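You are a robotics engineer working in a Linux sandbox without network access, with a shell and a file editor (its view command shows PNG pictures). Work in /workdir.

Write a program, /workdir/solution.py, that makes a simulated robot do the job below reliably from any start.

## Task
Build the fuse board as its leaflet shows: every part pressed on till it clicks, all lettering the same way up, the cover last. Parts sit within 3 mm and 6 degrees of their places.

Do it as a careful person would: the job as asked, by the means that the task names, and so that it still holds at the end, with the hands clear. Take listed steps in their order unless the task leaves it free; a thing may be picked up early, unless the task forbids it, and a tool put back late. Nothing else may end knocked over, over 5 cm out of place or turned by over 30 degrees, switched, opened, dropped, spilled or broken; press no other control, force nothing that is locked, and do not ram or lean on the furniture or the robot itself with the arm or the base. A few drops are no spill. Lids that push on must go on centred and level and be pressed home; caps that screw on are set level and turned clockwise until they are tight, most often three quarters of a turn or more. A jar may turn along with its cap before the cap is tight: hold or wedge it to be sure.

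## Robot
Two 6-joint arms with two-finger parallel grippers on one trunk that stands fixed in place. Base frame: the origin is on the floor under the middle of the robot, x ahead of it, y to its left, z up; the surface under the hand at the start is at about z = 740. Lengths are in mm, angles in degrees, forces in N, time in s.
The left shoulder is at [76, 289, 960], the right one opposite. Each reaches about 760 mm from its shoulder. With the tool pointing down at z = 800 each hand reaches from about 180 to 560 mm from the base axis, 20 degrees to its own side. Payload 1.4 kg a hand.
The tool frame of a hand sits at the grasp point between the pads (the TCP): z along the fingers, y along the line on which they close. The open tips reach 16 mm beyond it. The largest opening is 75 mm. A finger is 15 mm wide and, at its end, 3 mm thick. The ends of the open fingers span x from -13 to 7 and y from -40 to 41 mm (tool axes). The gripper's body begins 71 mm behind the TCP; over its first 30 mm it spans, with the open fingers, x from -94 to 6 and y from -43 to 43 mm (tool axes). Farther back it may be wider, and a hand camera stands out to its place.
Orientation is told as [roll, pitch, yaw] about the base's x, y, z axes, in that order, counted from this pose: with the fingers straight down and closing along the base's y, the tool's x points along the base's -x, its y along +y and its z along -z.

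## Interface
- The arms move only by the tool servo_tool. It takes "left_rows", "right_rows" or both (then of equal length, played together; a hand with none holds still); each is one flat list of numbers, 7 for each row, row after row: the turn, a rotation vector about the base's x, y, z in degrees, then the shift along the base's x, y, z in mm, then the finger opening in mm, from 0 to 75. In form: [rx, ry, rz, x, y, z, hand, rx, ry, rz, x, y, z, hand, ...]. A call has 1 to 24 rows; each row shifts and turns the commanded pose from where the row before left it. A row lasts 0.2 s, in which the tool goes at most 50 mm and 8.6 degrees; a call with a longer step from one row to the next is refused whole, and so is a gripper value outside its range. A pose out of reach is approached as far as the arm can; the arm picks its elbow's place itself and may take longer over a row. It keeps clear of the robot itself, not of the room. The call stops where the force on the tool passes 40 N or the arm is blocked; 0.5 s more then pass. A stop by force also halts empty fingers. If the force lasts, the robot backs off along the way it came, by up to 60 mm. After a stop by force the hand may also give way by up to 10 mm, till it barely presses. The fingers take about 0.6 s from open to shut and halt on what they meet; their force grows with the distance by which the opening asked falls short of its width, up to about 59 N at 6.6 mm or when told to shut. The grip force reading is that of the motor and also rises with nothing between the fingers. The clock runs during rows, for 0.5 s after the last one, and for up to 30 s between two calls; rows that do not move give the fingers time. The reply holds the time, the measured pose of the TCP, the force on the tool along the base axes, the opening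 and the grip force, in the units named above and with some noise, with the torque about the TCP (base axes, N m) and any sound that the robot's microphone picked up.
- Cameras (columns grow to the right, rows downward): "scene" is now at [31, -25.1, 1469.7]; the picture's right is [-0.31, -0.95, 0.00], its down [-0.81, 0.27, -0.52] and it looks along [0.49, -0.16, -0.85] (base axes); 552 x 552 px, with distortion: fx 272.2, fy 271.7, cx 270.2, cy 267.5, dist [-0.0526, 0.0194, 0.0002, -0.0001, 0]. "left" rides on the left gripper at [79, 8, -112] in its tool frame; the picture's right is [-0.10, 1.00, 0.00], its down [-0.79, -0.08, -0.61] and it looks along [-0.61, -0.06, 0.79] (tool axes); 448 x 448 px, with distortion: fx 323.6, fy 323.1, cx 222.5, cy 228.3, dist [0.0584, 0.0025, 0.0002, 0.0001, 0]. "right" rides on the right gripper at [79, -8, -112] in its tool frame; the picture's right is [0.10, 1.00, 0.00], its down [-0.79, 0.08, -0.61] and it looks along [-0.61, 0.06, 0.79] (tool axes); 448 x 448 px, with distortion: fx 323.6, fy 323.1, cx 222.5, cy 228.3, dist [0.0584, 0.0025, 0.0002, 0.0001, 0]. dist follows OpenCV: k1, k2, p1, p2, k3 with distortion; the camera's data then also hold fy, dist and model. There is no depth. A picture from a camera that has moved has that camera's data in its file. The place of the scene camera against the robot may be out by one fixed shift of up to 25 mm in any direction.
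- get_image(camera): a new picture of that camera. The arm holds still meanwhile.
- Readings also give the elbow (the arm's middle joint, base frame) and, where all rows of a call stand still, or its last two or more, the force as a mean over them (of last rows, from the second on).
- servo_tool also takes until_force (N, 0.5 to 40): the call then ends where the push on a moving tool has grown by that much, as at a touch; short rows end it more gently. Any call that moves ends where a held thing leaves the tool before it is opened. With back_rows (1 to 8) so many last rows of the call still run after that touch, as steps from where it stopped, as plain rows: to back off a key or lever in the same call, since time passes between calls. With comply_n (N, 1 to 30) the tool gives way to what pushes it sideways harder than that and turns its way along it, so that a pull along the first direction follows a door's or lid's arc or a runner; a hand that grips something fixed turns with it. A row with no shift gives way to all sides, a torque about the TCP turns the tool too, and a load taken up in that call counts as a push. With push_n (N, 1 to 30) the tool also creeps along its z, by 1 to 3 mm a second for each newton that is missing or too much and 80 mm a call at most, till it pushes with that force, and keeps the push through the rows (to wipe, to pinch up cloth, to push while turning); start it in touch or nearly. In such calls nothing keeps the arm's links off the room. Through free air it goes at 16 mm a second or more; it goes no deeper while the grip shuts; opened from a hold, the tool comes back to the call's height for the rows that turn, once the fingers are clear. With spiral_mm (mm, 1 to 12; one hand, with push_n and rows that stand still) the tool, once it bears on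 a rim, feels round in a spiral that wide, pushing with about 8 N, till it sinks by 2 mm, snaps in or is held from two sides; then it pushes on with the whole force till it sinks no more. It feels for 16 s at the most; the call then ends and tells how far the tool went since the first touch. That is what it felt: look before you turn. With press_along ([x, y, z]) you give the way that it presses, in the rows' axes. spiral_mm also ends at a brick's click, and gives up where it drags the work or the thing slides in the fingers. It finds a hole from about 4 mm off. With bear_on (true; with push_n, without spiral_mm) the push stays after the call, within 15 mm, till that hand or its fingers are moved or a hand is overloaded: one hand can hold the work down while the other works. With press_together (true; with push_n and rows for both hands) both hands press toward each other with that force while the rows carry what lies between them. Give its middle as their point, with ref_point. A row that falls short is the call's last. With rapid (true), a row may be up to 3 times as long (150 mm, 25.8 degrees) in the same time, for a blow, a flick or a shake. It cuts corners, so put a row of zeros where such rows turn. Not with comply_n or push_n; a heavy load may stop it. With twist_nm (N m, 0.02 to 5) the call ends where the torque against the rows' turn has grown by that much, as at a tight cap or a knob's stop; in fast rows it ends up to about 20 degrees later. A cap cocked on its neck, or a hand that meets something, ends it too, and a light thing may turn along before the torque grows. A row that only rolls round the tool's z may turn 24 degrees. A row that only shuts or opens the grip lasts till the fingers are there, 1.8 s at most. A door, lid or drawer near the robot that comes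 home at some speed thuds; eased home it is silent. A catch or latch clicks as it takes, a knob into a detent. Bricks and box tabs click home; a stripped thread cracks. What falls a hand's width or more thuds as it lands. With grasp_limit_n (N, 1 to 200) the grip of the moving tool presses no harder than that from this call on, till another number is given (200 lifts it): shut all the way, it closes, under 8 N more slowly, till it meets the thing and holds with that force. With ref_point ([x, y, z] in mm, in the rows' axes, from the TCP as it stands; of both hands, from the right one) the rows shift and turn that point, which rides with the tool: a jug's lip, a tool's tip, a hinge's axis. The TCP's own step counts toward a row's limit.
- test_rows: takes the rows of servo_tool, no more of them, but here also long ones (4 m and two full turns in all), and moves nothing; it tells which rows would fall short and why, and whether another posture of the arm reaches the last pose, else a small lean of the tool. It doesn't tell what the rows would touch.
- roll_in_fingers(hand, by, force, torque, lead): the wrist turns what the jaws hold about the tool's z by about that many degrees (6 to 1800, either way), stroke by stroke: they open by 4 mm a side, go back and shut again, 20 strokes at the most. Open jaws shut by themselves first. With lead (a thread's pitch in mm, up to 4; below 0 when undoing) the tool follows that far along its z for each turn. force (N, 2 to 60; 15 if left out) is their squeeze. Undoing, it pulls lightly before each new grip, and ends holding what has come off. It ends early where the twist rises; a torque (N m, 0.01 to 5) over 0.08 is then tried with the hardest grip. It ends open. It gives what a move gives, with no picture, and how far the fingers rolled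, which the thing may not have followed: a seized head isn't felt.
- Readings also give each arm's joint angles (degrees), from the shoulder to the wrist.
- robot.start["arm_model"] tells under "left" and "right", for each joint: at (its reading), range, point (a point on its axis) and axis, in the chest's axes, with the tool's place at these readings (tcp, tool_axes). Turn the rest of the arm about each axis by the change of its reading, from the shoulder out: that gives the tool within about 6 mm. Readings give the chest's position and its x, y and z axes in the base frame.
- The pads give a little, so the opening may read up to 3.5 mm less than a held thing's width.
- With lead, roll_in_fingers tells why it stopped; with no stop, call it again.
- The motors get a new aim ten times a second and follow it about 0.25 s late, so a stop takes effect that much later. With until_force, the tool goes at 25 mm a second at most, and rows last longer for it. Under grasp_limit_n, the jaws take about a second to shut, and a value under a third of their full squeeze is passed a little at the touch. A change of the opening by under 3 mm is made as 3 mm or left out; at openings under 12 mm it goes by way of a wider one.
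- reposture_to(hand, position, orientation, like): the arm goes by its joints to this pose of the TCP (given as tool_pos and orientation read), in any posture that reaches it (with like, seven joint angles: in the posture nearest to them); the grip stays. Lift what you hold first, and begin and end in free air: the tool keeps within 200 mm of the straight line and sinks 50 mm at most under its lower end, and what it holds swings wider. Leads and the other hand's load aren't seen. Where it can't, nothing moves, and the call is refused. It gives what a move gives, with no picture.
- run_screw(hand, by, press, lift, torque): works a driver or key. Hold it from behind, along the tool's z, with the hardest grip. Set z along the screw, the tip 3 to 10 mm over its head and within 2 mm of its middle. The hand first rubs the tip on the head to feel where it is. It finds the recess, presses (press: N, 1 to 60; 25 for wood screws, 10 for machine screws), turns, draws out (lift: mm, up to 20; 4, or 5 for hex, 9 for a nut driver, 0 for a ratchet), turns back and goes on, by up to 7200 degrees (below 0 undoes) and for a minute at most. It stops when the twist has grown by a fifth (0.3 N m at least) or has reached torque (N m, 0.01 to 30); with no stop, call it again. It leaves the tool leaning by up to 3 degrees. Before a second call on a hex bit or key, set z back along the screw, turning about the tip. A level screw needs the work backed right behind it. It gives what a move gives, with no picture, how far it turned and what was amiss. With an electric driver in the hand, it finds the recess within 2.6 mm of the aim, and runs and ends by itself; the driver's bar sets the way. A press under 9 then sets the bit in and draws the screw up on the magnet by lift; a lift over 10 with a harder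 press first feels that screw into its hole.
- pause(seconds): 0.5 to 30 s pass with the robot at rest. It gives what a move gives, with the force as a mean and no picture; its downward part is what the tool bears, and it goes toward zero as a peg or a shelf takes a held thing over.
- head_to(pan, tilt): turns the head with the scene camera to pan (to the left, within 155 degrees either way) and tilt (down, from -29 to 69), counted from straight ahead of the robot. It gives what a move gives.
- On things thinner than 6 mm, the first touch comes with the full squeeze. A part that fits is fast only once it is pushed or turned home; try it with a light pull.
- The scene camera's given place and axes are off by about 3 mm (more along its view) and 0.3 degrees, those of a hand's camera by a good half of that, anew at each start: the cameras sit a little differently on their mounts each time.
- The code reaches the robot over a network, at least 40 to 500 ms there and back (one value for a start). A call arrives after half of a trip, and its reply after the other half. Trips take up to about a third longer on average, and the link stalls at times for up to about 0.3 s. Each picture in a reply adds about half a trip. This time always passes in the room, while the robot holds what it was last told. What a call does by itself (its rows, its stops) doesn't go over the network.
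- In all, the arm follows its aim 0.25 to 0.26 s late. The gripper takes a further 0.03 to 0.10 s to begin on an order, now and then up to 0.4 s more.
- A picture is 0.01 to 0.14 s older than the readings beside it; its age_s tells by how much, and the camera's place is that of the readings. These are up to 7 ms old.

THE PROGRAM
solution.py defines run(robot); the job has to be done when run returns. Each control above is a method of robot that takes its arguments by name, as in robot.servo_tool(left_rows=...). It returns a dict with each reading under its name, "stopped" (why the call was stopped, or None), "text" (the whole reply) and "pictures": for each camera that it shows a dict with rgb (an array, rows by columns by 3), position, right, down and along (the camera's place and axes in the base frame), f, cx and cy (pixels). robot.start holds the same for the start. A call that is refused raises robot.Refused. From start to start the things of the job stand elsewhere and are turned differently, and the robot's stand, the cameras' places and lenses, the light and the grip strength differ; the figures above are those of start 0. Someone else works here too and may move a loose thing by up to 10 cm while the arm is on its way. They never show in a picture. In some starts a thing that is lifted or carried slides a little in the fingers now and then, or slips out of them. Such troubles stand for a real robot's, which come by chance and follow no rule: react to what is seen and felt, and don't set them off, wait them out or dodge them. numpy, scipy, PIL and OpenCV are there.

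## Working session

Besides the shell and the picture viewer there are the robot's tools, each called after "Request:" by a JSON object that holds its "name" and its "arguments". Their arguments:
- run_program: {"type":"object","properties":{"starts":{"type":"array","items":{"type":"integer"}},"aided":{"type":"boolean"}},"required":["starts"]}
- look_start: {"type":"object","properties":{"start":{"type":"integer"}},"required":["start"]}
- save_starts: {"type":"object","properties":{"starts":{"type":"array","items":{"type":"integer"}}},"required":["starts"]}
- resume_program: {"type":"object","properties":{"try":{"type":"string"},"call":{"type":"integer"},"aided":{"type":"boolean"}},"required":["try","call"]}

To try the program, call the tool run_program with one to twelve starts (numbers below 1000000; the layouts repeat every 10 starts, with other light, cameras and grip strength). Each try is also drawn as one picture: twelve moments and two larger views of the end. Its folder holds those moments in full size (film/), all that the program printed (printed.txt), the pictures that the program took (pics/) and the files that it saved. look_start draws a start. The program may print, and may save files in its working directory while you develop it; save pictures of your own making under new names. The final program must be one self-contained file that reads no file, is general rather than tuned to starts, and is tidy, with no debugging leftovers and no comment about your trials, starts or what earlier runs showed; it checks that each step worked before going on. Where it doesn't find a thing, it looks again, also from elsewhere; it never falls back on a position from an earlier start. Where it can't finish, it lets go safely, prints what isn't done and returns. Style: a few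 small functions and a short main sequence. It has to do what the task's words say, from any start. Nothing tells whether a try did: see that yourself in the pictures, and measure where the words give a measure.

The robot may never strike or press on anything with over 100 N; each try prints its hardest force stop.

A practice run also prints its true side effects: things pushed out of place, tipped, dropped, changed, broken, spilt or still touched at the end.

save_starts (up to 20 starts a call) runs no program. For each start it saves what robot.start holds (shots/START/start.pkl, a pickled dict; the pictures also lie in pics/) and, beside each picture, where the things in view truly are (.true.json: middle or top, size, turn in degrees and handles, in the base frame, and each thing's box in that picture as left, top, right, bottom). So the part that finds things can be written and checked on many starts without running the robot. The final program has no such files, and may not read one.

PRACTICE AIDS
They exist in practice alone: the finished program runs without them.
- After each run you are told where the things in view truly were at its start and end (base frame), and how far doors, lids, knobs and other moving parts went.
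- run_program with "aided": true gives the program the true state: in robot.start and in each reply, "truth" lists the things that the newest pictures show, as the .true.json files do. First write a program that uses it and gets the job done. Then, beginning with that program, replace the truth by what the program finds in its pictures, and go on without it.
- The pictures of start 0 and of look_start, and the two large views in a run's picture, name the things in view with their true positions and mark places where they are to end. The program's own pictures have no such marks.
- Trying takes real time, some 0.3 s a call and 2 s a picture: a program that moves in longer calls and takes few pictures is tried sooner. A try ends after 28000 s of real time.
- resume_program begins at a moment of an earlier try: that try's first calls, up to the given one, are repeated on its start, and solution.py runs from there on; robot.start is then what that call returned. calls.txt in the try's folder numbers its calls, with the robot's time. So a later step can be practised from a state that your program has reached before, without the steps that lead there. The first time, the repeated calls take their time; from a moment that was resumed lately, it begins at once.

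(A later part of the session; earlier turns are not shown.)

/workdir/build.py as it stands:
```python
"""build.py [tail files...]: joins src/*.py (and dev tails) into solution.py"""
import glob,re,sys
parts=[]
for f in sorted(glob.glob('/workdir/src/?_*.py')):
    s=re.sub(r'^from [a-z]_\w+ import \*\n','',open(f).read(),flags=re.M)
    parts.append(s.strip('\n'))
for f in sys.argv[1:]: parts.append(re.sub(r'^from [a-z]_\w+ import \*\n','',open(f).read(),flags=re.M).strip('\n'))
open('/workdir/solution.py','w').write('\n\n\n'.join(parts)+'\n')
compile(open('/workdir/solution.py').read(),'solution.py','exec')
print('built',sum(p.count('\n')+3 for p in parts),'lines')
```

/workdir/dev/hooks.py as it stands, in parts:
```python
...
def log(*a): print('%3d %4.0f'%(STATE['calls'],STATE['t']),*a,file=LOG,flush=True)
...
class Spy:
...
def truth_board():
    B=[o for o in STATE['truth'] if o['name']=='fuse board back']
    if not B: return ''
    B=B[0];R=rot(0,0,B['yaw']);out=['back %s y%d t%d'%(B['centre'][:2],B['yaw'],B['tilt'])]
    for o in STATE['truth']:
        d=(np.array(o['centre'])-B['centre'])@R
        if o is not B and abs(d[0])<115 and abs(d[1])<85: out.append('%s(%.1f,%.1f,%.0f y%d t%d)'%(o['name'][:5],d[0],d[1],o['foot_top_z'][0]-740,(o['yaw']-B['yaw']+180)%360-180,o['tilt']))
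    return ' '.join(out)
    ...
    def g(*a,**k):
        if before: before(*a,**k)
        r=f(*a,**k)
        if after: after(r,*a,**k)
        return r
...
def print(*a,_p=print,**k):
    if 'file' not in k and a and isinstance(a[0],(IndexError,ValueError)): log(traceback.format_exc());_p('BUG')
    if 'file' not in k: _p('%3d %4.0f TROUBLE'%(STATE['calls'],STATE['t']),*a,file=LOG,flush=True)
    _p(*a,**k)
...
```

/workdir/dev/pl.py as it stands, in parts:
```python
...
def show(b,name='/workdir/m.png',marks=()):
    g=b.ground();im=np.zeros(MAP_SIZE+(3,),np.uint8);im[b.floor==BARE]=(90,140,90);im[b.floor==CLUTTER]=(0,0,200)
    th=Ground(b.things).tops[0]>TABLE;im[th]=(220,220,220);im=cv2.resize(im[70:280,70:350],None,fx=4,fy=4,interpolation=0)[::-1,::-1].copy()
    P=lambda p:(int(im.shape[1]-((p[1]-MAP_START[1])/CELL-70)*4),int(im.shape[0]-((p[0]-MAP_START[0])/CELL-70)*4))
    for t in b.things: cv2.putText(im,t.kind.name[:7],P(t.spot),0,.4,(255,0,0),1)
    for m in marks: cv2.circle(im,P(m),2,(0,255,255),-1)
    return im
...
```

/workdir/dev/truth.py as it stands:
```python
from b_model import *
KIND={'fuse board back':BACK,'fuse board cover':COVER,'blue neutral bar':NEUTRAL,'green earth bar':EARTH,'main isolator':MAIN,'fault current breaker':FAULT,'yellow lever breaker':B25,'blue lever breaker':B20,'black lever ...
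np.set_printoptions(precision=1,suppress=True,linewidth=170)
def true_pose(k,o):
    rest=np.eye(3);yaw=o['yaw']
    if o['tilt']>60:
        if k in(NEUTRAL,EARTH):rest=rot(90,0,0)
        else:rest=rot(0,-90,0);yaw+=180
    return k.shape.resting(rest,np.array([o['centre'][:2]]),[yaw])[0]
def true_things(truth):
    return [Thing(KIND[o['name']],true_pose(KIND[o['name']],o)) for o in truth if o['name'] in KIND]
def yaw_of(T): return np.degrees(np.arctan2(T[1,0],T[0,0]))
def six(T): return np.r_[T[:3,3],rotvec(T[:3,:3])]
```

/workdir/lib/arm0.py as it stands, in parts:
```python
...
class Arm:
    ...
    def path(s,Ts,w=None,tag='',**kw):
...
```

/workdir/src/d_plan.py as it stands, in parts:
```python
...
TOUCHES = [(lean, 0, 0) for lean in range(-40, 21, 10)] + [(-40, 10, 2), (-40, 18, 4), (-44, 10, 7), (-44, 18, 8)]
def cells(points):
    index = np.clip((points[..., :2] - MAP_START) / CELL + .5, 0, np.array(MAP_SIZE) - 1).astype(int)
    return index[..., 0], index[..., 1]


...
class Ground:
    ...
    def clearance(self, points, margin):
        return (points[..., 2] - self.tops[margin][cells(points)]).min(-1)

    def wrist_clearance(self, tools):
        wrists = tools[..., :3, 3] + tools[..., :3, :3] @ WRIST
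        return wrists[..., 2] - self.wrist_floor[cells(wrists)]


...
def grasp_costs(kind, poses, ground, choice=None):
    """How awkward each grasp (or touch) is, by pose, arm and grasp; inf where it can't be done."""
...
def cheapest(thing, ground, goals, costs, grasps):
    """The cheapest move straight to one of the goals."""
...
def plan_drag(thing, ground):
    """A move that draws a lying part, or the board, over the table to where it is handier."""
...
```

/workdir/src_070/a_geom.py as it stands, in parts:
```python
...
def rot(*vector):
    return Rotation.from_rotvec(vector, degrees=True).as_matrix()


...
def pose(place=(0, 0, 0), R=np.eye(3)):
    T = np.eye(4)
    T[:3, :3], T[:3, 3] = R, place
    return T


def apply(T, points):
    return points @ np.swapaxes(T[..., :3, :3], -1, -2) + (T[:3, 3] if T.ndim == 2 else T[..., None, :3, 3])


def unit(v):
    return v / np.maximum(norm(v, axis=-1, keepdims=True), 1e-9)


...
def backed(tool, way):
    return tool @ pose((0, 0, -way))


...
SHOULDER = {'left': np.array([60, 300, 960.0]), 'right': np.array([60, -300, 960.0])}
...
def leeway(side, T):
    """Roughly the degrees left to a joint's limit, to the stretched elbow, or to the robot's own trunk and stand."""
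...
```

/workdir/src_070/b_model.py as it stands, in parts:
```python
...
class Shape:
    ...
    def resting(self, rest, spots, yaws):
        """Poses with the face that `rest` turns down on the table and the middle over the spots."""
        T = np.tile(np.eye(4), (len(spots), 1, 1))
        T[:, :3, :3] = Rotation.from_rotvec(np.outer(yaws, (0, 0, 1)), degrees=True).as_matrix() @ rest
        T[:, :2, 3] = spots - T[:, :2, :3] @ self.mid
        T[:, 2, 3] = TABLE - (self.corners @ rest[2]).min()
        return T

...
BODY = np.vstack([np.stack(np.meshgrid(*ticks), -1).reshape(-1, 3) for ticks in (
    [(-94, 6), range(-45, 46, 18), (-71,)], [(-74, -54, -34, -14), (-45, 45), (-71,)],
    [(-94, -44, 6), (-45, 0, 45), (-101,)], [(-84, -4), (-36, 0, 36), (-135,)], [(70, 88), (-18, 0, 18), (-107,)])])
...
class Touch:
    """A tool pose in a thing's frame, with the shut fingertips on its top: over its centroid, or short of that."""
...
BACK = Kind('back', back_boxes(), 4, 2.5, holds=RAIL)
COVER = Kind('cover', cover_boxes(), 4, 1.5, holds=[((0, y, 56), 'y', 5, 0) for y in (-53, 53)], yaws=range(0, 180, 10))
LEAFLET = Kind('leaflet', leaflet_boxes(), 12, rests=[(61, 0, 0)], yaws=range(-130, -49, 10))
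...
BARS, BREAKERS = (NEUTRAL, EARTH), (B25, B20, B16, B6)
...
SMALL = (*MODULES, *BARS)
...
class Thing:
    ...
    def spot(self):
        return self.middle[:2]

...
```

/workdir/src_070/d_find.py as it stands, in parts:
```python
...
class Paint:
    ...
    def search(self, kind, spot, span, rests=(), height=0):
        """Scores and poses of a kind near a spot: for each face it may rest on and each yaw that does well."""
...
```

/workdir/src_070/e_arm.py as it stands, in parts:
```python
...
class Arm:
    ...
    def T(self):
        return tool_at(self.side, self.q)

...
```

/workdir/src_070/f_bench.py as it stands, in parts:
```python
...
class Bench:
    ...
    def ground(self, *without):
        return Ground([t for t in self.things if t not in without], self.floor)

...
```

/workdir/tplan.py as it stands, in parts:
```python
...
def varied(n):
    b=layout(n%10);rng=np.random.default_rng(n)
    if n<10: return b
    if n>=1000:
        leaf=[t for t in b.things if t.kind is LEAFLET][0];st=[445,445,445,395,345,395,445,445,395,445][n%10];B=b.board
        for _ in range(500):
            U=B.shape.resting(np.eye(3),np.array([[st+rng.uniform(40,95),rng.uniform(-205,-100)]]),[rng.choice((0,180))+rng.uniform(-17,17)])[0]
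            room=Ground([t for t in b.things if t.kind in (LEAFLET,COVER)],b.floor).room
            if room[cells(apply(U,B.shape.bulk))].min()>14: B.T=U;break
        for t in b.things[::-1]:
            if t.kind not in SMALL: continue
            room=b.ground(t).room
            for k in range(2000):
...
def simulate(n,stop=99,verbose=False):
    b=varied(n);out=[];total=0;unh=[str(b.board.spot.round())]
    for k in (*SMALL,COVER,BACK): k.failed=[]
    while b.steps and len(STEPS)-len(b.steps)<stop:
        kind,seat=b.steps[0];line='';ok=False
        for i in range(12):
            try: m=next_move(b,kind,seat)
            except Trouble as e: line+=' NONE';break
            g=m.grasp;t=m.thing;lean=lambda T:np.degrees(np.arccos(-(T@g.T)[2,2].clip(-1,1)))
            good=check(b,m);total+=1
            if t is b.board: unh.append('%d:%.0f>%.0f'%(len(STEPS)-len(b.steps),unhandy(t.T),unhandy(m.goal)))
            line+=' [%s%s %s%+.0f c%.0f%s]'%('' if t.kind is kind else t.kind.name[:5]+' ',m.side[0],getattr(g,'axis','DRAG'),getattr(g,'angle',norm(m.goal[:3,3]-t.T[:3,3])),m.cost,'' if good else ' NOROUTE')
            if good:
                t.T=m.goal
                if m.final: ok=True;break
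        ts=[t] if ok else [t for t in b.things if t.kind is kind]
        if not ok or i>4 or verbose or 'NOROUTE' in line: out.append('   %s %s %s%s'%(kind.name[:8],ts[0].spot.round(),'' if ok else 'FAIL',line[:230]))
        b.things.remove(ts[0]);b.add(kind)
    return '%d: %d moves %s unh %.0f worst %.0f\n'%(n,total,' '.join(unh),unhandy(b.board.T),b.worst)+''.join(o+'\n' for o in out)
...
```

```bash
cd /workdir && time python3 tplan.py 1000,1001,1002,1006,1007,1009,1010,1011,1012,1016,1017,1019,1003,1005,1008,109, 0 4 | cut -c1-220
```

```text
1000: 13 moves [ 514. -142.] 0:34>31 0:31>5 unh 5 worst 10
1001: 14 moves [ 519. -203.] 0:69>0 unh 0 worst 17
1002: 14 moves [ 506. -167.] 0:43>1 unh 1 worst 14
1006: 11 moves [ 504. -142.] 0:34>4 unh 4 worst 10
1007: 11 moves [ 489. -119.] 0:29>0 unh 0 worst 15
1009: 12 moves [ 488. -171.] 0:37>5 unh 5 worst 7
1010: 12 moves [ 490. -149.] 0:64>0 unh 0 worst 17
1011: 13 moves [ 501. -146.] 0:29>0 unh 0 worst 16
1012: 14 moves [ 502. -123.] 0:57>58 0:58>2 unh 2 worst 12
1016: 13 moves [ 498. -159.] 0:48>2 unh 2 worst 13
1017: 14 moves [ 536. -119.] 0:51>43 0:43>0 unh 0 worst 15
1019: 12 moves [ 497. -163.] 0:60>2 unh 2 worst 15
1003: 11 moves [ 445. -178.] 0:50>0 unh 0 worst 21
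1005: 12 moves [ 440. -107.] 0:38>0 unh 0 worst 18
1008: 13 moves [ 444. -120.] 0:55>0 unh 0 worst 19
109: 11 moves [ 539. -192.] 0:65>60 0:60>3 unh 3 worst 10
 moves [13, 14, 14, 11, 11, 12, 12, 13, 14, 13, 14, 12, 11, 12, 13, 11] fails 0 of 16
real	4m51.412s
user	8m36.211s
sys	0m21.010s
```

```bash
cd /workdir && cat dev/fresh.py dev/fresh.txt dev/nocover.py; grep -h "PICK back.*DRAG\|PICK board.*DRAG" runs/0[4-7]*/log.txt | wc -l; grep "PICK back.*DRAG\|PICK board.*DRAG" runs/0[5-7]*/log.txt | cut -c6-140 | tail -8
```

```text
# resume of a clean try: dev/fresh.txt holds "time steps_done max_works"
def unsnap(robot):
    t,n,works=min((list(map(float,l.split())) for l in open('/workdir/dev/fresh.txt')),key=lambda r:abs(r[0]-robot.start['time']))
    robot.start=dict(robot.start);robot.start['pictures']=dict(robot.start['pictures'])
    for side in SIDES:
        r=robot.servo_tool(**{side+'_rows':[0,0,0,0,0,0,75]*6})
    robot.start.update({k:v for k,v in r.items() if k!='pictures'})
    for side in SIDES: robot.start['pictures'][side]=robot.get_image(camera=side)['pictures'][side]
    b=_Bench(robot)
    for _ in range(int(n)):
        b.things=[Thing(b.back,pose())];b.add(b.steps[0][0])
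    b.things=[];b.arms['right'].clicks=int(n);STATE['works']=works
    return b
def count_work(b):
    STATE['works']=STATE.get('works',999)-1
    if STATE['works']<0: raise SystemExit
wrap(G,'work',count_work)
_drag=drag
def drag(bench,move):
    T0=move.thing.T;a=truth_near(move.thing.spot,25);_drag(bench,move);bench.arms[move.side].look();log('DRAGGED',move.thing.kind.name,(move.goal-T0)[:2,3],a,truth_near(move.thing.spot,130))
def peek(arm,o):
    arm.robot.get_image(camera='scene');arm.robot.get_image(camera=arm.side);log('  peek',STATE['pic'],arm.T[:3,3],truth_near(arm.T[:3,3],300))
wrap(G,'let_go',peek)
532.5 2 3
1777.5 10 4
_work=work
def work(bench):
    if len(bench.steps)<=STOP_AT: bench.steps.clear();bench.overview();log(truth_board());return
    _work(bench)
STOP_AT=1
21
068_start320/log.txt: 55  153 PICK back [ 519.9 -106.1] right DRAG [-120.    0.] lean 10 cost 32
```

```bash
cd /workdir && cat > dev/x13.py <<'E'
# prelude: push the back out of reach of the rail grasp, then go on as usual
_next=next_move
def next_move(bench,kind,seat):
    if len(bench.steps)<=STOP_AT: log(truth_board());raise SystemExit
    if STATE.get('pushed',0)<2 and len(bench.steps)==11:
        t=bench.board;ground=bench.ground(t);outline=apply(t.T,t.shape.points[::5])
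        now=grasp_costs(BACK,t.T[None],ground).min()
        if np.isfinite(now) and not STATE.get('out'):
            STATE['pushed']=STATE.get('pushed',0)+1
            shifts=[rot(0,0,h)@(w,0,0) for h in range(-60,61,15) for w in (30,40,50,60,70,80,90)]
            shifts=[s for s in shifts if ground.room[cells(outline+np.linspace(unit(s)*14,s,12)[:,None])].min()>4]
            goals=np.array([pose(s)@t.T for s in shifts]);far=norm(goals[:,:2,3]-SHOULDER['right'][:2],axis=1)
            touches=[x for x in (Touch(t,h,*w) for h in range(0,360,20) for w in TOUCHES) if x.clear]
            m=cheapest(t,ground,goals,abs(far-495)/2,touches);log('PRELUDE',now,m.cost,m.goal[:3,3])
            if np.isfinite(m.cost): return m
        STATE['out']=1
    return _next(bench,kind,seat)
STOP_AT=7
E
python3 build.py dev/truth.py dev/hooks.py dev/x13.py
```

```text
built 1865 lines
```

Request:
{"name": "run_program", "arguments": {"starts": [350,360,377,387,349,359], "aided": true}}

```text
start 350: the program ran to its end; ended at 825 s after 401 calls; force stops 0; side effects: none; picture: runs/074_start350/film.png
truly, at the start (base frame, mm): fuse board back middle [454.0, -106.0, 752.0], turned 174.0 degrees; blue neutral bar middle [355.0, -254.0, 746.0], turned 179.0 degrees; green earth bar middle [474.0, -263.0, 746.0], turned -151.0 degrees; main isolator middle [581.0, -471.0, 758.0], turned -115.0 degrees; fault current breaker middle [586.0, -358.0, 758.0], turned 96.0 degrees; yellow lever breaker middle [358.0, 87.0, 778.0], turned -67.0 degrees; blue lever breaker middle [517.0, 88.0, 778.0], turned -87.0 degrees; black lever breaker middle [508.0, 35.0, 778.0], turned -103.0 degrees; black lever breaker middle [382.0, 20.0, 778.0], turned -101.0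 degrees; green lever breaker middle [594.0, 204.0, 778.0], turned -80.0 degrees; green lever breaker middle [441.0, 187.0, 778.0], turned -61.0 degrees; fuse board cover middle [370.0, -433.0, 771.0], turned -88.0 degrees; screw foot middle [405.0, 410.0, 766.0], turned -90.0 degrees; screw foot middle [405.0, 330.0, 766.0], turned -90.0 degrees; thick pine block middle [445.0, 370.0, 753.0], turned -90.0 degrees; screw foot middle [485.0, 410.0, 766.0], turned -90.0 degrees
truly, at the end (base frame, mm): fuse board back middle [440.0, -122.0, 752.0], turned 110.0 degrees; blue neutral bar middle [399.0, -185.0, 757.0], turned 110.0 degrees; green earth bar middle [368.0, -101.0, 757.0], turned 111.0 degrees; main isolator middle [465.0, -190.0, 783.0], turned 111.0 degrees; fault current breaker middle [452.0, -156.0, 783.0], turned 111.0 degrees; yellow lever breaker middle [358.0, 87.0, 778.0], turned -67.0 degrees; blue lever breaker middle [517.0, 88.0, 778.0], turned -87.0 degrees; black lever breaker middle [508.0, 35.0, 778.0], turned -103.0 degrees; black lever breaker middle [382.0, 20.0, 778.0], turned -101.0 degrees; green lever breaker middle [594.0, 204.0, 778.0], turned -80.0 degrees; green lever breaker middle [441.0, 187.0, 778.0], turned -61.0 degrees; fuse board cover middle [370.0, -433.0, 771.0], turned -88.0 degrees; screw foot middle [405.0, 410.0, 766.0], turned -90.0 degrees; screw foot middle [405.0, 330.0, 766.0], turned -90.0 degrees; thick pine block middle [445.0, 370.0, 753.0], turned -90.0 degrees; screw foot middle [485.0, 410.0, 766.0], turned -90.0 degrees
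calls 401 t 825.1 cpu 92

start 360: the program ran to its end; ended at 1046 s after 496 calls; force stops 0; side effects: none; picture: runs/074_start360/film.png
truly, at the start (base frame, mm): fuse board back middle [454.0, -106.0, 752.0], turned 174.0 degrees; blue neutral bar middle [355.0, -254.0, 746.0], turned 179.0 degrees; green earth bar middle [474.0, -263.0, 746.0], turned -151.0 degrees; main isolator middle [581.0, -471.0, 758.0], turned -115.0 degrees; fault current breaker middle [586.0, -358.0, 758.0], turned 96.0 degrees; yellow lever breaker middle [358.0, 87.0, 778.0], turned -67.0 degrees; blue lever breaker middle [517.0, 88.0, 778.0], turned -87.0 degrees; black lever breaker middle [508.0, 35.0, 778.0], turned -103.0 degrees; black lever breaker middle [382.0, 20.0, 778.0], turned -101.0 degrees; green lever breaker middle [594.0, 204.0, 778.0], turned -80.0 degrees; fuse board cover middle [370.0, -433.0, 771.0], turned -88.0 degrees; screw foot middle [405.0, 330.0, 766.0], turned -90.0 degrees; screw foot middle [485.0, 330.0, 766.0], turned -90.0 degrees; thick pine block middle [445.0, 370.0, 753.0], turned -90.0 degrees; screw foot middle [405.0, 410.0, 766.0], turned -90.0 degrees; screw foot middle [485.0, 410.0, 766.0], turned -90.0 degrees
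truly, at the end (base frame, mm): fuse board back middle [442.0, -117.0, 752.0], turned 109.0 degrees; blue neutral bar middle [400.0, -179.0, 757.0], turned 109.0 degrees; green earth bar middle [371.0, -94.0, 757.0], turned 109.0 degrees; main isolator middle [465.0, -186.0, 783.0], turned 110.0 degrees; fault current breaker middle [454.0, -151.0, 783.0], turned 109.0 degrees; yellow lever breaker middle [358.0, 87.0, 778.0], turned -67.0 degrees; blue lever breaker middle [517.0, 88.0, 778.0], turned -87.0 degrees; black lever breaker middle [508.0, 35.0, 778.0], turned -103.0 degrees; black lever breaker middle [382.0, 20.0, 778.0], turned -101.0 degrees; green lever breaker middle [594.0, 204.0, 778.0], turned -80.0 degrees; green lever breaker middle [441.0, 187.0, 778.0], turned -61.0 degrees; fuse board cover middle [370.0, -433.0, 771.0], turned -88.0 degrees; screw foot middle [405.0, 410.0, 766.0], turned -90.0 degrees; screw foot middle [405.0, 330.0, 766.0], turned -90.0 degrees; thick pine block middle [445.0, 370.0, 753.0], turned -90.0 degrees; screw foot middle [485.0, 410.0, 766.0], turned -90.0 degrees
the right arm stopped in row 6 (right hand): the held thing left the tool; the commanded pose is now the measured one
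the fault current breaker is not as expected
calls 496 t 1045.3 cpu 126

start 377: the program ran to its end; ended at 922 s after 447 calls; force stops 0; side effects: none; picture: runs/074_start377/film.png
truly, at the start (base frame, mm): fuse board back middle [494.0, -150.0, 752.0], turned 1.0 degrees; blue neutral bar middle [333.0, -211.0, 746.0], turned -89.0 degrees; green earth bar middle [321.0, -3.0, 746.0], turned -167.0 degrees; main isolator middle [585.0, -462.0, 758.0], turned 102.0 degrees; fault current breaker middle [569.0, -316.0, 758.0], turned 20.0 degrees; yellow lever breaker middle [456.0, -19.0, 778.0], turned -83.0 degrees; blue lever breaker middle [558.0, 104.0, 778.0], turned -113.0 degrees; black lever breaker middle [591.0, -12.0, 778.0], turned -107.0 degrees; black lever breaker middle [418.0, 74.0, 778.0], turned -66.0 degrees; green lever breaker middle [719.0, 132.0, 778.0], turned -63.0 degrees; green lever breaker middle [517.0, 46.0, 778.0], turned -101.0 degrees; fuse board cover middle [370.0, -415.0, 771.0], turned 82.0 degrees; screw foot middle [405.0, 410.0, 766.0], turned -90.0 degrees; screw foot middle [405.0, 330.0, 766.0], turned -90.0 degrees; thick pine block middle [445.0, 370.0, 753.0], turned -90.0 degrees; screw foot middle [485.0, 410.0, 766.0], turned -90.0 degrees
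truly, at the end (base frame, mm): fuse board back middle [476.0, -164.0, 752.0], turned -77.0 degrees; blue neutral bar middle [524.0, -107.0, 757.0], turned -78.0 degrees; green earth bar middle [544.0, -195.0, 757.0], turned -77.0 degrees; main isolator middle [460.0, -94.0, 783.0], turned -76.0 degrees; fault current breaker middle [468.0, -129.0, 783.0], turned -77.0 degrees; yellow lever breaker middle [456.0, -19.0, 778.0], turned -83.0 degrees; blue lever breaker middle [558.0, 104.0, 778.0], turned -113.0 degrees; black lever breaker middle [591.0, -12.0, 778.0], turned -107.0 degrees; black lever breaker middle [418.0, 74.0, 778.0], turned -66.0 degrees; green lever breaker middle [719.0, 132.0, 778.0], turned -63.0 degrees; green lever breaker middle [517.0, 46.0, 778.0], turned -101.0 degrees; fuse board cover middle [370.0, -415.0, 771.0], turned 82.0 degrees; screw foot middle [405.0, 410.0, 766.0], turned -90.0 degrees; screw foot middle [405.0, 330.0, 766.0], turned -90.0 degrees; thick pine block middle [445.0, 370.0, 753.0], turned -90.0 degrees; screw foot middle [485.0, 410.0, 766.0], turned -90.0 degrees
the grip on the blue neutral bar failed
the blue neutral bar is not as expected
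calls 447 t 921.6 cpu 89

start 387: the program ran to its end; ended at 964 s after 459 calls; force stops 0; side effects: none; picture: runs/074_start387/film.png
truly, at the start (base frame, mm): fuse board back middle [494.0, -150.0, 752.0], turned 1.0 degrees; blue neutral bar middle [333.0, -211.0, 746.0], turned -89.0 degrees; green earth bar middle [321.0, -3.0, 746.0], turned -167.0 degrees; main isolator middle [585.0, -462.0, 758.0], turned 102.0 degrees; fault current breaker middle [569.0, -316.0, 758.0], turned 20.0 degrees; yellow lever breaker middle [456.0, -19.0, 778.0], turned -83.0 degrees; blue lever breaker middle [558.0, 104.0, 778.0], turned -113.0 degrees; black lever breaker middle [591.0, -12.0, 778.0], turned -107.0 degrees; black lever breaker middle [418.0, 74.0, 778.0], turned -66.0 degrees; green lever breaker middle [719.0, 132.0, 778.0], turned -63.0 degrees; green lever breaker middle [517.0, 46.0, 778.0], turned -101.0 degrees; fuse board cover middle [370.0, -415.0, 771.0], turned 82.0 degrees; screw foot middle [405.0, 410.0, 766.0], turned -90.0 degrees; screw foot middle [405.0, 330.0, 766.0], turned -90.0 degrees; thick pine block middle [445.0, 370.0, 753.0], turned -90.0 degrees; screw foot middle [485.0, 410.0, 766.0], turned -90.0 degrees
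truly, at the end (base frame, mm): fuse board back middle [481.0, -161.0, 752.0], turned -80.0 degrees; blue neutral bar middle [533.0, -106.0, 757.0], turned 100.0 degrees; green earth bar middle [548.0, -195.0, 757.0], turned -80.0 degrees; main isolator middle [469.0, -90.0, 783.0], turned -80.0 degrees; fault current breaker middle [475.0, -125.0, 783.0], turned -80.0 degrees; yellow lever breaker middle [456.0, -19.0, 778.0], turned -83.0 degrees; blue lever breaker middle [558.0, 104.0, 778.0], turned -113.0 degrees; black lever breaker middle [591.0, -12.0, 778.0], turned -107.0 degrees; black lever breaker middle [418.0, 74.0, 778.0], turned -66.0 degrees; green lever breaker middle [719.0, 132.0, 778.0], turned -63.0 degrees; green lever breaker middle [517.0, 46.0, 778.0], turned -101.0 degrees; fuse board cover middle [370.0, -415.0, 771.0], turned 82.0 degrees; screw foot middle [405.0, 410.0, 766.0], turned -90.0 degrees; screw foot middle [405.0, 330.0, 766.0], turned -90.0 degrees; thick pine block middle [445.0, 370.0, 753.0], turned -90.0 degrees; screw foot middle [485.0, 410.0, 766.0], turned -90.0 degrees
the blue neutral bar is not as expected
the left arm stopped in row 6 (left hand): the held thing left the tool; the commanded pose is now the measured one
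calls 459 t 963.5 cpu 91

start 349: the program ran to its end; ended at 815 s after 421 calls; force stops 0; side effects: none; picture: runs/074_start349/film.png
truly, at the start (base frame, mm): fuse board back middle [482.0, -199.0, 752.0], turned -179.0 degrees; blue neutral bar middle [341.0, -33.0, 746.0], turned 104.0 degrees; green earth bar middle [331.0, -210.0, 746.0], turned 96.0 degrees; main isolator middle [641.0, -478.0, 758.0], turned 171.0 degrees; fault current breaker middle [540.0, -437.0, 758.0], turned 8.0 degrees; yellow lever breaker middle [404.0, 81.0, 778.0], turned -77.0 degrees; blue lever breaker middle [586.0, 86.0, 778.0], turned -104.0 degrees; black lever breaker middle [504.0, 40.0, 778.0], turned -92.0 degrees; black lever breaker middle [476.0, -42.0, 778.0], turned -122.0 degrees; green lever breaker middle [486.0, 214.0, 778.0], turned -69.0 degrees; green lever breaker middle [441.0, 156.0, 778.0], turned -100.0 degrees; fuse board cover middle [388.0, -430.0, 771.0], turned -84.0 degrees; screw foot middle [405.0, 330.0, 766.0], turned -90.0 degrees; screw foot middle [485.0, 330.0, 766.0], turned -90.0 degrees; thick pine block middle [445.0, 370.0, 753.0], turned -90.0 degrees; screw foot middle [405.0, 410.0, 766.0], turned -90.0 degrees
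truly, at the end (base frame, mm): fuse board back middle [528.0, -217.0, 752.0], turned 101.0 degrees; blue neutral bar middle [479.0, -273.0, 757.0], turned 101.0 degrees; green earth bar middle [461.0, -185.0, 757.0], turned 102.0 degrees; main isolator middle [543.0, -288.0, 783.0], turned 102.0 degrees; fault current breaker middle [536.0, -253.0, 783.0], turned 102.0 degrees; yellow lever breaker middle [404.0, 81.0, 778.0], turned -77.0 degrees; blue lever breaker middle [586.0, 86.0, 778.0], turned -104.0 degrees; black lever breaker middle [504.0, 40.0, 778.0], turned -92.0 degrees; black lever breaker middle [476.0, -42.0, 778.0], turned -122.0 degrees; green lever breaker middle [486.0, 214.0, 778.0], turned -69.0 degrees; green lever breaker middle [441.0, 156.0, 778.0], turned -100.0 degrees; fuse board cover middle [388.0, -430.0, 771.0], turned -84.0 degrees; screw foot middle [405.0, 410.0, 766.0], turned -90.0 degrees; screw foot middle [405.0, 330.0, 766.0], turned -90.0 degrees; thick pine block middle [445.0, 370.0, 753.0], turned -90.0 degrees; screw foot middle [485.0, 410.0, 766.0], turned -90.0 degrees
the main isolator does not click
calls 421 t 815.3 cpu 76

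start 359: the program ran to its end; ended at 812 s after 374 calls; force stops 0; side effects: none; picture: runs/074_start359/film.png
truly, at the start (base frame, mm): fuse board back middle [482.0, -199.0, 752.0], turned -179.0 degrees; blue neutral bar middle [341.0, -33.0, 746.0], turned 104.0 degrees; green earth bar middle [331.0, -210.0, 746.0], turned 96.0 degrees; main isolator middle [641.0, -478.0, 758.0], turned 171.0 degrees; fault current breaker middle [540.0, -437.0, 758.0], turned 8.0 degrees; yellow lever breaker middle [404.0, 81.0, 778.0], turned -77.0 degrees; blue lever breaker middle [586.0, 86.0, 778.0], turned -104.0 degrees; black lever breaker middle [504.0, 40.0, 778.0], turned -92.0 degrees; black lever breaker middle [476.0, -42.0, 778.0], turned -122.0 degrees; green lever breaker middle [486.0, 214.0, 778.0], turned -69.0 degrees; green lever breaker middle [441.0, 156.0, 778.0], turned -100.0 degrees; fuse board cover middle [388.0, -430.0, 771.0], turned -84.0 degrees; screw foot middle [405.0, 410.0, 766.0], turned -90.0 degrees; screw foot middle [405.0, 330.0, 766.0], turned -90.0 degrees; thick pine block middle [445.0, 370.0, 753.0], turned -90.0 degrees; screw foot middle [485.0, 410.0, 766.0], turned -90.0 degrees
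truly, at the end (base frame, mm): fuse board back middle [527.0, -207.0, 752.0], turned 111.0 degrees; blue neutral bar middle [487.0, -271.0, 757.0], turned 111.0 degrees; green earth bar middle [455.0, -186.0, 757.0], turned 111.0 degrees; main isolator middle [552.0, -275.0, 783.0], turned 112.0 degrees; fault current breaker middle [540.0, -241.0, 783.0], turned 111.0 degrees; yellow lever breaker middle [404.0, 81.0, 778.0], turned -77.0 degrees; blue lever breaker middle [586.0, 86.0, 778.0], turned -104.0 degrees; black lever breaker middle [504.0, 40.0, 778.0], turned -92.0 degrees; black lever breaker middle [476.0, -42.0, 778.0], turned -122.0 degrees; green lever breaker middle [486.0, 214.0, 778.0], turned -69.0 degrees; green lever breaker middle [441.0, 156.0, 778.0], turned -100.0 degrees; fuse board cover middle [388.0, -430.0, 771.0], turned -84.0 degrees; screw foot middle [405.0, 410.0, 766.0], turned -90.0 degrees; screw foot middle [405.0, 330.0, 766.0], turned -90.0 degrees; thick pine block middle [445.0, 370.0, 753.0], turned -90.0 degrees; screw foot middle [485.0, 410.0, 766.0], turned -90.0 degrees
the blue neutral bar is not where it should be
calls 374 t 811.6 cpu 78
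```

```bash
cd /workdir && for r in runs/074_*; do echo == $r; grep -A200 "PRELUDE" $r/log.txt | grep "PRELUDE\|PICK back\|PICK board\|TROUBLE\|track lost" | sed 's/track lost \(\[[^]]*\]\).*back \(\[[^]]*\] y[-0-9]*\).*/at \2/; s/  */ /g' | awk '/ at /{if($4$5$6==p)next;p=$4$5$6}1' | cut -c1-110 | head -12; done
```

```text
== runs/074_start349
 48 138 PRELUDE 0.0 0.5159348676954868 [ 546.6 -213.5 740. ]
 48 138 PICK back [ 479. -195.4] right DRAG [ 67.6 -18.1] lean 0 cost 1
 64 168 at [561.0, -215.0] y-180
 64 168 PICK back [ 560.1 -213.7] right DRAG [-50. 0.] lean 10 cost 20
 80 197 at [519.0, -218.0] y-180
 80 197 PICK back [ 513.5 -215.1] right y 0.0 lean 0 cost 9
100 232 at [539.0, -211.0] y106
171 361 at [541.0, -208.0] y106
== runs/074_start350
 48 139 PRELUDE 0.06702125181658662 0.4806817157380272 [ 532. -152.6 740. ]
 48 139 PICK back [ 454.1 -107.6] right DRAG [ 77.9 -45. ] lean 0 cost 0
 66 178 at [542.0, -146.0] y174
 66 178 PICK back [ 542.4 -148.3] right DRAG [-70. 0.] lean 10 cost 20
 84 217 at [483.0, -148.0] y174
 84 217 PICK back [ 476.8 -145. ] right y 0.0 lean 0 cost 6
104 252 at [444.0, -122.0] y113
173 378 at [445.0, -120.0] y113
== runs/074_start359
 42 116 PRELUDE 0.0 0.16793412339786404 [ 547.5 -214.5 740. ]
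 42 116 PICK back [ 479.9 -196.3] right DRAG [ 67.6 -18.1] lean 10 cost 0
 58 148 at [557.0, -214.0] y-180
 58 148 PICK back [ 557. -214.6] right DRAG [-48.3 -12.9] lean 10 cost 20
 74 182 at [515.0, -223.0] y-180
 74 182 PICK back [ 512. -225.7] right y 0.0 lean 0 cost 8
 94 222 at [526.0, -209.0] y113
100 238 TROUBLE the blue neutral bar is not where it should be
175 396 at [528.0, -206.0] y113
== runs/074_start360
 59 175 PRELUDE 0.024415005176774696 0.4075935034168567 [ 515.5 -105.2 740. ]
 59 175 PICK back [ 455.5 -105.2] right DRAG [60. 0.] lean 10 cost 0
 75 206 at [520.0, -94.0] y174
 75 206 PICK back [520.2 -97.5] right DRAG [-48.3 -12.9] lean 10 cost 20
 91 237 at [482.0, -104.0] y174
 91 237 PICK back [ 484.7 -106.7] right y 0.0 lean 0 cost 10
111 273 at [443.0, -120.0] y111
181 418 at [445.0, -117.0] y111
== runs/074_start377
 48 132 PRELUDE 0.18763534243244784 0.04118212532100074 [ 538.3 -172.8 740. ]
 48 132 PICK back [ 495. -147.8] right DRAG [ 43.3 -25. ] lean 0 cost 0
 66 172 at [544.0, -168.0] y1
 66 172 PICK back [ 543.9 -170.3] right DRAG [-33.8 -9.1] lean 0 cost 19
 84 213 at [519.0, -177.0] y1
 84 213 PICK back [ 523.8 -174.9] right y 0.0 lean 0 cost 9
107 253 at [472.0, -167.0] y-75
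143 323 TROUBLE the grip on the blue neutral bar failed
154 349 TROUBLE the blue neutral bar is not as expected
== runs/074_start387
 52 148 PRELUDE 0.19313250068599955 0.06713962560894515 [ 537.8 -171.2 740. ]
 52 148 PICK back [ 494.5 -146.2] right DRAG [ 43.3 -25. ] lean 0 cost 0
 70 188 at [540.0, -170.0] y1
 70 188 PICK back [ 544.6 -171.6] right DRAG [-48.3 -12.9] lean 0 cost 19
 88 228 at [501.0, -184.0] y0
 88 228 PICK back [ 505.5 -180.8] right y 0.0 lean 0 cost 6
108 265 at [478.0, -165.0] y-78
153 357 TROUBLE the blue neutral bar is not as expected
206 461 at [477.0, -166.0] y-78
```

```bash
cd /workdir && n=$(grep "does not click" runs/074_start349/log.txt | awk '{print $1}'); echo $n; awk -v a=$((n-75)) -v b=$((n+45)) '$1>=a && $1<=b' runs/074_start349/log.txt | grep "INSERT\| off \[\|!!\|held w\|TROUBLE\|PICK\|let_go" | grep -v identify | sed 's/  */ /g' | cut -c1-150 | head -40
```

```text
301
226 460 held w 55.2 [ 0.3 0.5 -0.7 -0.1 -0. -0.3]
226 460 INSERT green earth bar q [16.5 46.6 86.8 37.1 91.1 0.8]
228 465 off [-3.4 4.8 27.5] [541.0, -208.0] y106 t t0) green(41.1,60.0,26 y1 t18)
231 468 off [-3.4 3.2 14. ] [541.0, -208.0] y106 t t0) green(40.9,59.0,14 y0 t15)
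234 474 off [0.3 0.7 1.6] [545.0, -207.0] y105 t 0 t0) green(45.4,61.3,4 y0 t3)
237 478 !! servo_tool ['heard: snap'] None
237 478 let_go [ 470.5 -178.7 769.6] [2.3, 0.5, 12.6]
243 488 PICK main isolator [ 644. -478.1] right y 60.0 lean 30 cost 17
252 507 held w 44.9 [-1.8 0.2 -0. -0.3 0.3 -0.6]
258 519 let_go [358.9 -89.8 804.1] [-6.6, -0.4, 5.5]
264 529 PICK main isolator [356.5 -81.8] right y 15.0 lean 15 cost 5
273 544 held w 44.9 [-0.4 -0.6 1.3 -0. 0.3 -0.3]
273 544 INSERT main isolator q [ 13.6 56.7 62.6 58.3 105.5 -91. ]
276 552 off [ 5.1 -8.7 35.8] [544.0, -207.0] y105 t 0) main (-67.1,-11.0,37 y0 t5)
279 555 off [ 2.9 -3.2 17.8] [544.0, -207.0] y105 t t0) main (-68.7,-5.4,19 y0 t5)
281 560 off [-5.7 -1.1 18.7] [543.0, -208.0] y105 t t0) main (-74.5,0.3,22 y1 t3)
285 565 off [ 5.2 -3.7 16.7] [543.0, -208.0] y105 t t0) main (-65.8,-6.2,19 y0 t5)
287 570 off [-2.3 -1.7 18.4] [541.0, -210.0] y104 t t0) main (-71.5,-1.7,22 y2 t4)
291 575 off [ 2.3 -6.9 20.5] [541.0, -210.0] y104 t t0) main (-69.4,-9.5,22 y0 t4)
293 580 off [-0.8 8.7 6.7] [540.0, -212.0] y104 t t0) main (-70.1,8.2,10 y1 t3)
297 585 off [ 2.9 -4.3 19.9] [540.0, -212.0] y104 t t0) main (-67.7,-6.8,21 y0 t4)
299 590 off [-4.4 -1.6 17.8] [536.0, -216.0] y102 t t0) main (-71.8,-1.1,21 y2 t6)
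301 594 TROUBLE the main isolator does not click
307 606 let_go [359.2 -90. 807.9] [0.9, -0.3, 7.6]
313 617 PICK main isolator [358.1 -86.2] right y 15.0 lean 15 cost 4
323 633 held w 44.9 [ 0.3 0.9 1.1 -0.4 0.3 0. ]
323 633 INSERT main isolator q [ 2.8 53.6 63.2 59. 105.8 80.6]
326 643 off [ 6.5 4.2 31.3] [536.0, -216.0] y102 t t0) main (-65.7,-1.4,34 y0 t6)
329 647 off [-1. -3.9 21. ] [536.0, -216.0] y102 t t0) main (-72.1,-7.2,23 y0 t5)
331 652 off [-1. 0.3 0.8] [530.0, -217.0] y102 t t0) main (-71.6,-0.1,6 y1 t2)
335 657 !! servo_tool ['heard: snap'] None
335 657 let_go [ 543.6 -279.8 808.9] [0.7, 0.1, 19.6]
341 668 PICK fault current breaker [ 540.9 -444. ] right y 105.0 lean 15 cost 19
```

```bash
cd /workdir && cat > dev/slides.py <<'E'
import glob,re,sys,numpy as np
from collections import defaultdict
S=defaultdict(list);bad=defaultdict(list)
for pat in sys.argv[1:]:
  for f in sorted(glob.glob(f'/workdir/runs/{pat}*/log.txt')):
    name=None
    for l in open(f):
        if ' INSERT ' in l: name=l.split('INSERT ')[1].split(' q ')[0];name='breaker' if name.endswith('breaker') and name[0]!='f' else name[-3:] if name.endswith('bar') else name;n=0;last=0;fails=[]
        if name and re.search(r'follow (2[0-9]|3[0-9]) 0',l): n+=1;last=1
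        if name and '   off [' in l and last:
            last=0;fails.append(np.array(re.search(r'off \[(.*?)\]',l).group(1).split(),float).round().astype(int).tolist())
        if name and '-> True' in l: S[name].append(n);bad[name]+=fails[:n-1];name=None
        if name and 'TROUBLE' in l: S[name].append(9 if 'click' in l else 0);bad[name]+=fails;name=None
for k,v in S.items(): print(k,len(v),np.bincount(v).tolist(),str(bad[k][:40]).replace(' ',''))
E
python3 dev/slides.py 068 071 073 074
```

```text
bar 77 [0, 70, 6, 0, 0, 0, 0, 0, 0, 1] [[0,0,4],[0,2,2],[2,-7,7],[0,-1,4],[0,1,4],[1,0,1],[10,-4,8],[0,2,8],[0,1,9],[4,-3,6]]
main isolator 39 [0, 38, 0, 0, 0, 0, 0, 0, 0, 1] [[-6,-1,19],[-2,-2,18],[-1,9,7],[-4,-2,18]]
fault current breaker 38 [0, 36, 2] [[1,14,6],[1,-1,4]]
breaker 194 [1, 185, 6, 0, 1, 0, 0, 0, 0, 1] [[1,14,5],[1,0,17],[-1,4,5],[0,-2,19],[0,-2,19],[1,-2,19],[-1,11,6],[0,-8,6],[0,-8,11],[-1,0,9],[0,14,5],[0,13,5],[0,0,16]]
cover 32 [0, 30, 2] [[2,3,12],[-1,5,15]]
```

```bash
cd /workdir && python3 - <<'E'
s=open('tplan.py').read()
s=s.replace("""    if n>=1000:
""","""    if n>=2000:
        st=[445,445,445,395,345,395,445,445,395,445][n%10];old=b.things;b.things=[t for t in old if t.kind is LEAFLET]
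        order=lambda t:0 if t.kind is COVER else 1 if t.kind is BACK else 2 if t.kind in BREAKERS else 3
        for t in sorted([t for t in old if t.kind is not LEAFLET],key=order):
            room=b.ground().room;o=order(t);rest=np.eye(3) if o<3 else t.kind.rests[-1 if t.kind in BARS else rng.integers(1,3)]
            for k in range(20000):
                x,y,yaw=[((-85,-40),(-460,-410),rng.uniform(-16,16)+90),((5,80),(-205,-100),rng.uniform(-17,17)+90*rng.integers(4)),((-130,280),(-50,220),rng.uniform(-40,40)-90),((-150,220),(-580,130),rng.uniform(0,360))][o]
                U=t.shape.resting(rest,np.array([[st+rng.uniform(*x),rng.uniform(*y)]]),[yaw])[0];m=apply(U,t.shape.mid)
                if min(norm((m-S)[:2]) for S in SHOULDER.values())<(685 if o==2 else 640) and room[cells(apply(U,t.shape.bulk))].min()>(14 if o else 0) and room[cells(apply(U,t.shape.points))].min()>(14 if o else 0): t.T=U;break
            b.things.append(t)
        return b
    if n>=1000:
""",1)
s=s.replace("for i in range(12):","for i in range(16):")
open('tplan.py','w').write(s)
E
(nohup python3 tplan.py 2000 2080 > dev/sim2000.txt 2>&1 &); python3 - <<'E'
import sys;sys.path[:0]=['/workdir','/workdir/src','/workdir/dev']
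from tplan import *
ims=[cv2.resize(show(varied(n)),None,fx=.45,fy=.45) for n in (2000,2001,2004,2007)]
cv2.imwrite('/workdir/m.png',np.vstack([np.hstack(ims[:2]),np.hstack(ims[2:])]))
E
```

```text
(no output)
```

View /workdir/m.png

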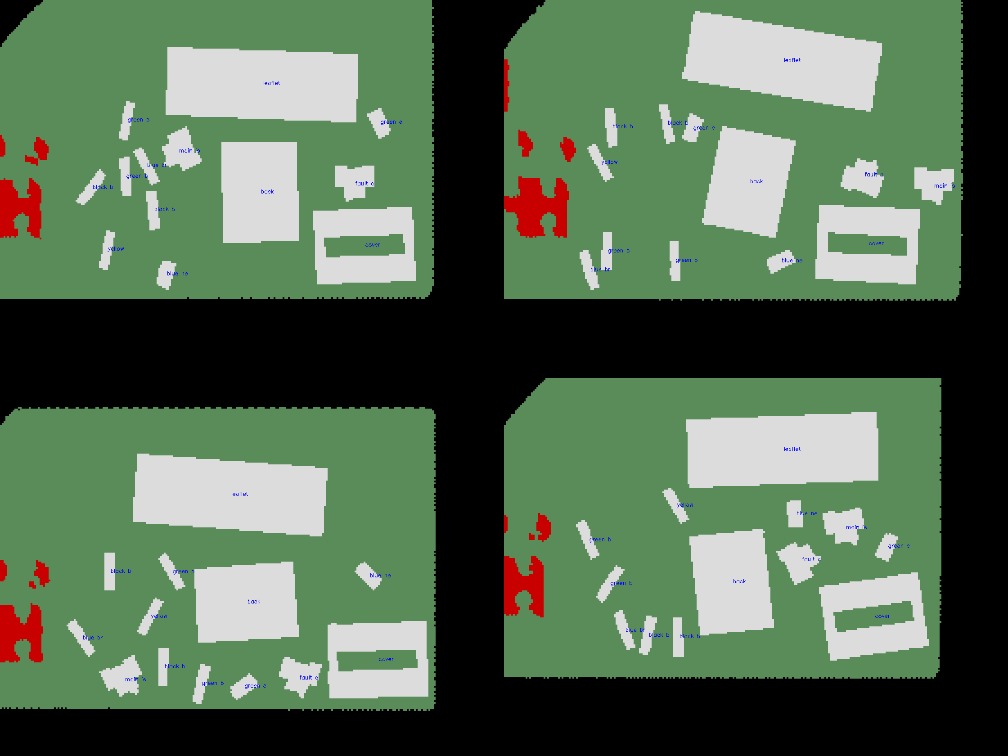

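```bash
cd /workdir && while pgrep -f "tplan.py 2000" >/dev/null; do sleep 10; done; tail -1 dev/sim2000.txt
```

```text
Still running in the background as job /tmp/bash_jobs.1000/f27cab2a0ca5 (pid 15988).
```

```bash
cd /workdir; tail -1 dev/sim2000.txt; awk '/^[0-9]+:/{h=$0;p=0} /FAIL/{if(!p)print substr(h,1,110); if(p++<2)print substr($0,1,200)}' dev/sim2000.txt; grep -o "unh [0-9]*" dev/sim2000.txt | awk '$2>8{print $2}' | tr '\n' ' '
```

```text
 moves [26, 25, 27, 25, 26, 25, 25, 26, 24, 37, 24, 25, 27, 24, 26, 23, 39, 39, 22, 25, 25, 24, 26, 23, 24, 22, 25, 25, 26, 25, 21, 27, 25, 26, 26, 24, 25, 23, 23, 26, 24, 40, 26, 26, 25, 24, 26, 24, 23, 25, 25, 25, 24, 24, 25, 25, 24, 26, 24, 24, 23, 25, 26, 27, 26, 24, 23, 24, 24, 28, 25, 24, 24, 24, 23, 25, 25, 26, 25, 27] fails 4 of 80
2009: 37 moves [ 468. -142.] 2:2>0 2:0>0 2:0>0 2:0>0 2:0>0 2:0>0 2:0>0 2:0>0 2:0>0 2:0>0 2:0>0 2:0>0 2:0>0 2:0
   main iso [ 646. -466.] FAIL [board r y+0 c86] [board r y+0 c86] [board r y+0 c86] [board r y+0 c86] [board r y+0 c86] [board r y+0 c86] [board r y+0 c86] [board r y+0 c86] [board r y+0 c86] [board 
2016: 39 moves [ 454. -138.] 0:6>0 5:0>0 5:0>0 5:0>0 5:0>0 5:0>0 5:0>0 5:0>0 5:0>0 5:0>0 5:0>0 5:0>0 5:0>0 5:0
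   blue bre [719. 220.] FAIL [board r DRAG+20 c88] [board r DRAG+20 c88] [board r DRAG+20 c88] [board r DRAG+20 c88] [board r DRAG+20 c88] [board r DRAG+20 c88] [board r DRAG+20 c88] [board r DRAG+20 
2017: 39 moves [ 520. -131.] 0:13>2 9:2>0 9:0>0 9:0>0 9:0>0 9:0>0 9:0>0 9:0>0 9:0>0 9:0>0 9:0>0 9:0>0 9:0>0 9:
   green br [700. 207.] FAIL [board r DRAG+35 c88] [board r DRAG+20 c88] [board r DRAG+20 c88] [board r DRAG+20 c88] [board r DRAG+20 c88] [board r DRAG+20 c88] [board r DRAG+20 c88] [board r DRAG+20 
2041: 40 moves [ 510. -168.] 0:48>0 9:0>0 9:0>0 9:0>0 9:0>0 9:0>0 9:0>0 9:0>0 9:0>0 9:0>0 9:0>0 9:0>0 9:0>0 9:
   green br [725. 204.] FAIL [board r DRAG+20 c88] [board r DRAG+20 c88] [board r DRAG+20 c88] [board r DRAG+20 c88] [board r DRAG+20 c88] [board r DRAG+20 c88] [board r DRAG+20 c88] [board r DRAG+20 
```

```bash
cd /workdir && cat > dev/why.py <<'E'
import sys;sys.path[:0]=['/workdir','/workdir/src','/workdir/dev']
from tplan import *
ims=[]
for n,x,y in ((2009,646,-466),(2016,719,220),(2017,700,207),(2041,725,204)):
    b=varied(n);t=min(b.things,key=lambda t:norm(t.spot-(x,y)));ims.append(cv2.resize(show(b,marks=[t.spot]),None,fx=.45,fy=.45))
    b.things=[u for u in b.things if u is t or u.kind not in SMALL];g=b.ground(t);print(n,t.kind.name,t.spot.round(),'yaw',np.degrees(np.arctan2(t.T[1,1],t.T[0,1])).round()-90)
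    side='left' if y>0 else 'right';rows=[]
    for G in t.kind.grasps:
        U=t.T@G.T;lean=np.degrees(np.arccos(-U[2,2].clip(-1,1)));f=min(leeway(side,U),leeway(side,backed(U,75))+1)
        if f>0 and lean<76:
            hand=apply(t.T,G.points);hand[-len(BODY):,2]-=8;hand=np.vstack([hand-k*U[:3,2] for k in (0,35,75)])
            rows.append((-f,'  %s %s lean %.0f free %.0f wrist %.0f %.0f hand %s'%(G.axis,G.angle,lean,f,g.wrist_clearance(U),g.wrist_clearance(backed(U,75)),[round(g.clearance(hand,m)) for m in (16,4,0)])))
    print('\n'.join(r[1] for r in sorted(rows)[:9]))
    print('  drag',plan_drag(t,g).cost)
cv2.imwrite('/workdir/m.png',np.vstack([np.hstack(ims[:2]),np.hstack(ims[2:])]))
E
python3 dev/why.py
```

```text
2009 main isolator [ 646. -466.] yaw -22.0

  drag 10.634794853289556
2016 blue breaker [719. 220.] yaw -116.0
  x -75.0 lean 75 free 32 wrist -18 2 hand [-100, -100, -100]
  x -67.5 lean 68 free 32 wrist 3 31 hand [-82, -82, -82]
  x -75.0 lean 75 free 30 wrist 4 24 hand [-78, -78, -69]
  x -60.0 lean 60 free 29 wrist 21 58 hand [-63, -63, -63]
  x -67.5 lean 68 free 27 wrist 25 53 hand [-60, -60, -60]
  x -52.5 lean 53 free 24 wrist 37 82 hand [-44, -44, -44]
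  x -75.0 lean 75 free 24 wrist -18 2 hand [-91, -91, -91]
  x -60.0 lean 60 free 23 wrist 43 80 hand [-41, -41, -41]
  x -67.5 lean 68 free 21 wrist 3 31 hand [-69, -69, -69]
  drag inf
2017 green breaker [700. 207.] yaw -121.0
  x -67.5 lean 68 free 34 wrist 3 31 hand [-82, -82, -82]
  x -75.0 lean 75 free 33 wrist -18 2 hand [-100, -100, -100]
  x -75.0 lean 75 free 32 wrist 4 24 hand [-78, -78, -78]
  x -60.0 lean 60 free 31 wrist 21 58 hand [-63, -63, -63]
  x -67.5 lean 68 free 30 wrist 25 53 hand [-60, -60, -60]
  x -52.5 lean 53 free 27 wrist 37 82 hand [-44, -44, -44]
  x -75.0 lean 75 free 27 wrist -18 2 hand [-91, -91, -91]
  x -60.0 lean 60 free 26 wrist 43 80 hand [-41, -41, -41]
  x -67.5 lean 68 free 24 wrist 3 31 hand [-69, -69, -69]
  drag inf
2041 green breaker [725. 204.] yaw -107.0
  x -67.5 lean 68 free 32 wrist 3 31 hand [-82, -82, -82]
  x -75.0 lean 75 free 30 wrist 4 24 hand [-78, -78, -78]
  x -60.0 lean 60 free 29 wrist 21 58 hand [-63, -63, -63]
  x -75.0 lean 75 free 28 wrist -18 2 hand [-100, -100, -100]
  x -67.5 lean 68 free 27 wrist 25 53 hand [-60, -60, -60]
  x -52.5 lean 53 free 24 wrist 37 82 hand [-44, -44, -30]
  x -75.0 lean 75 free 24 wrist -18 2 hand [-91, -91, -91]
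  x -60.0 lean 60 free 23 wrist 43 80 hand [-41, -41, -41]
  x -67.5 lean 68 free 21 wrist 3 31 hand [-82, -69, -69]
  drag inf
```

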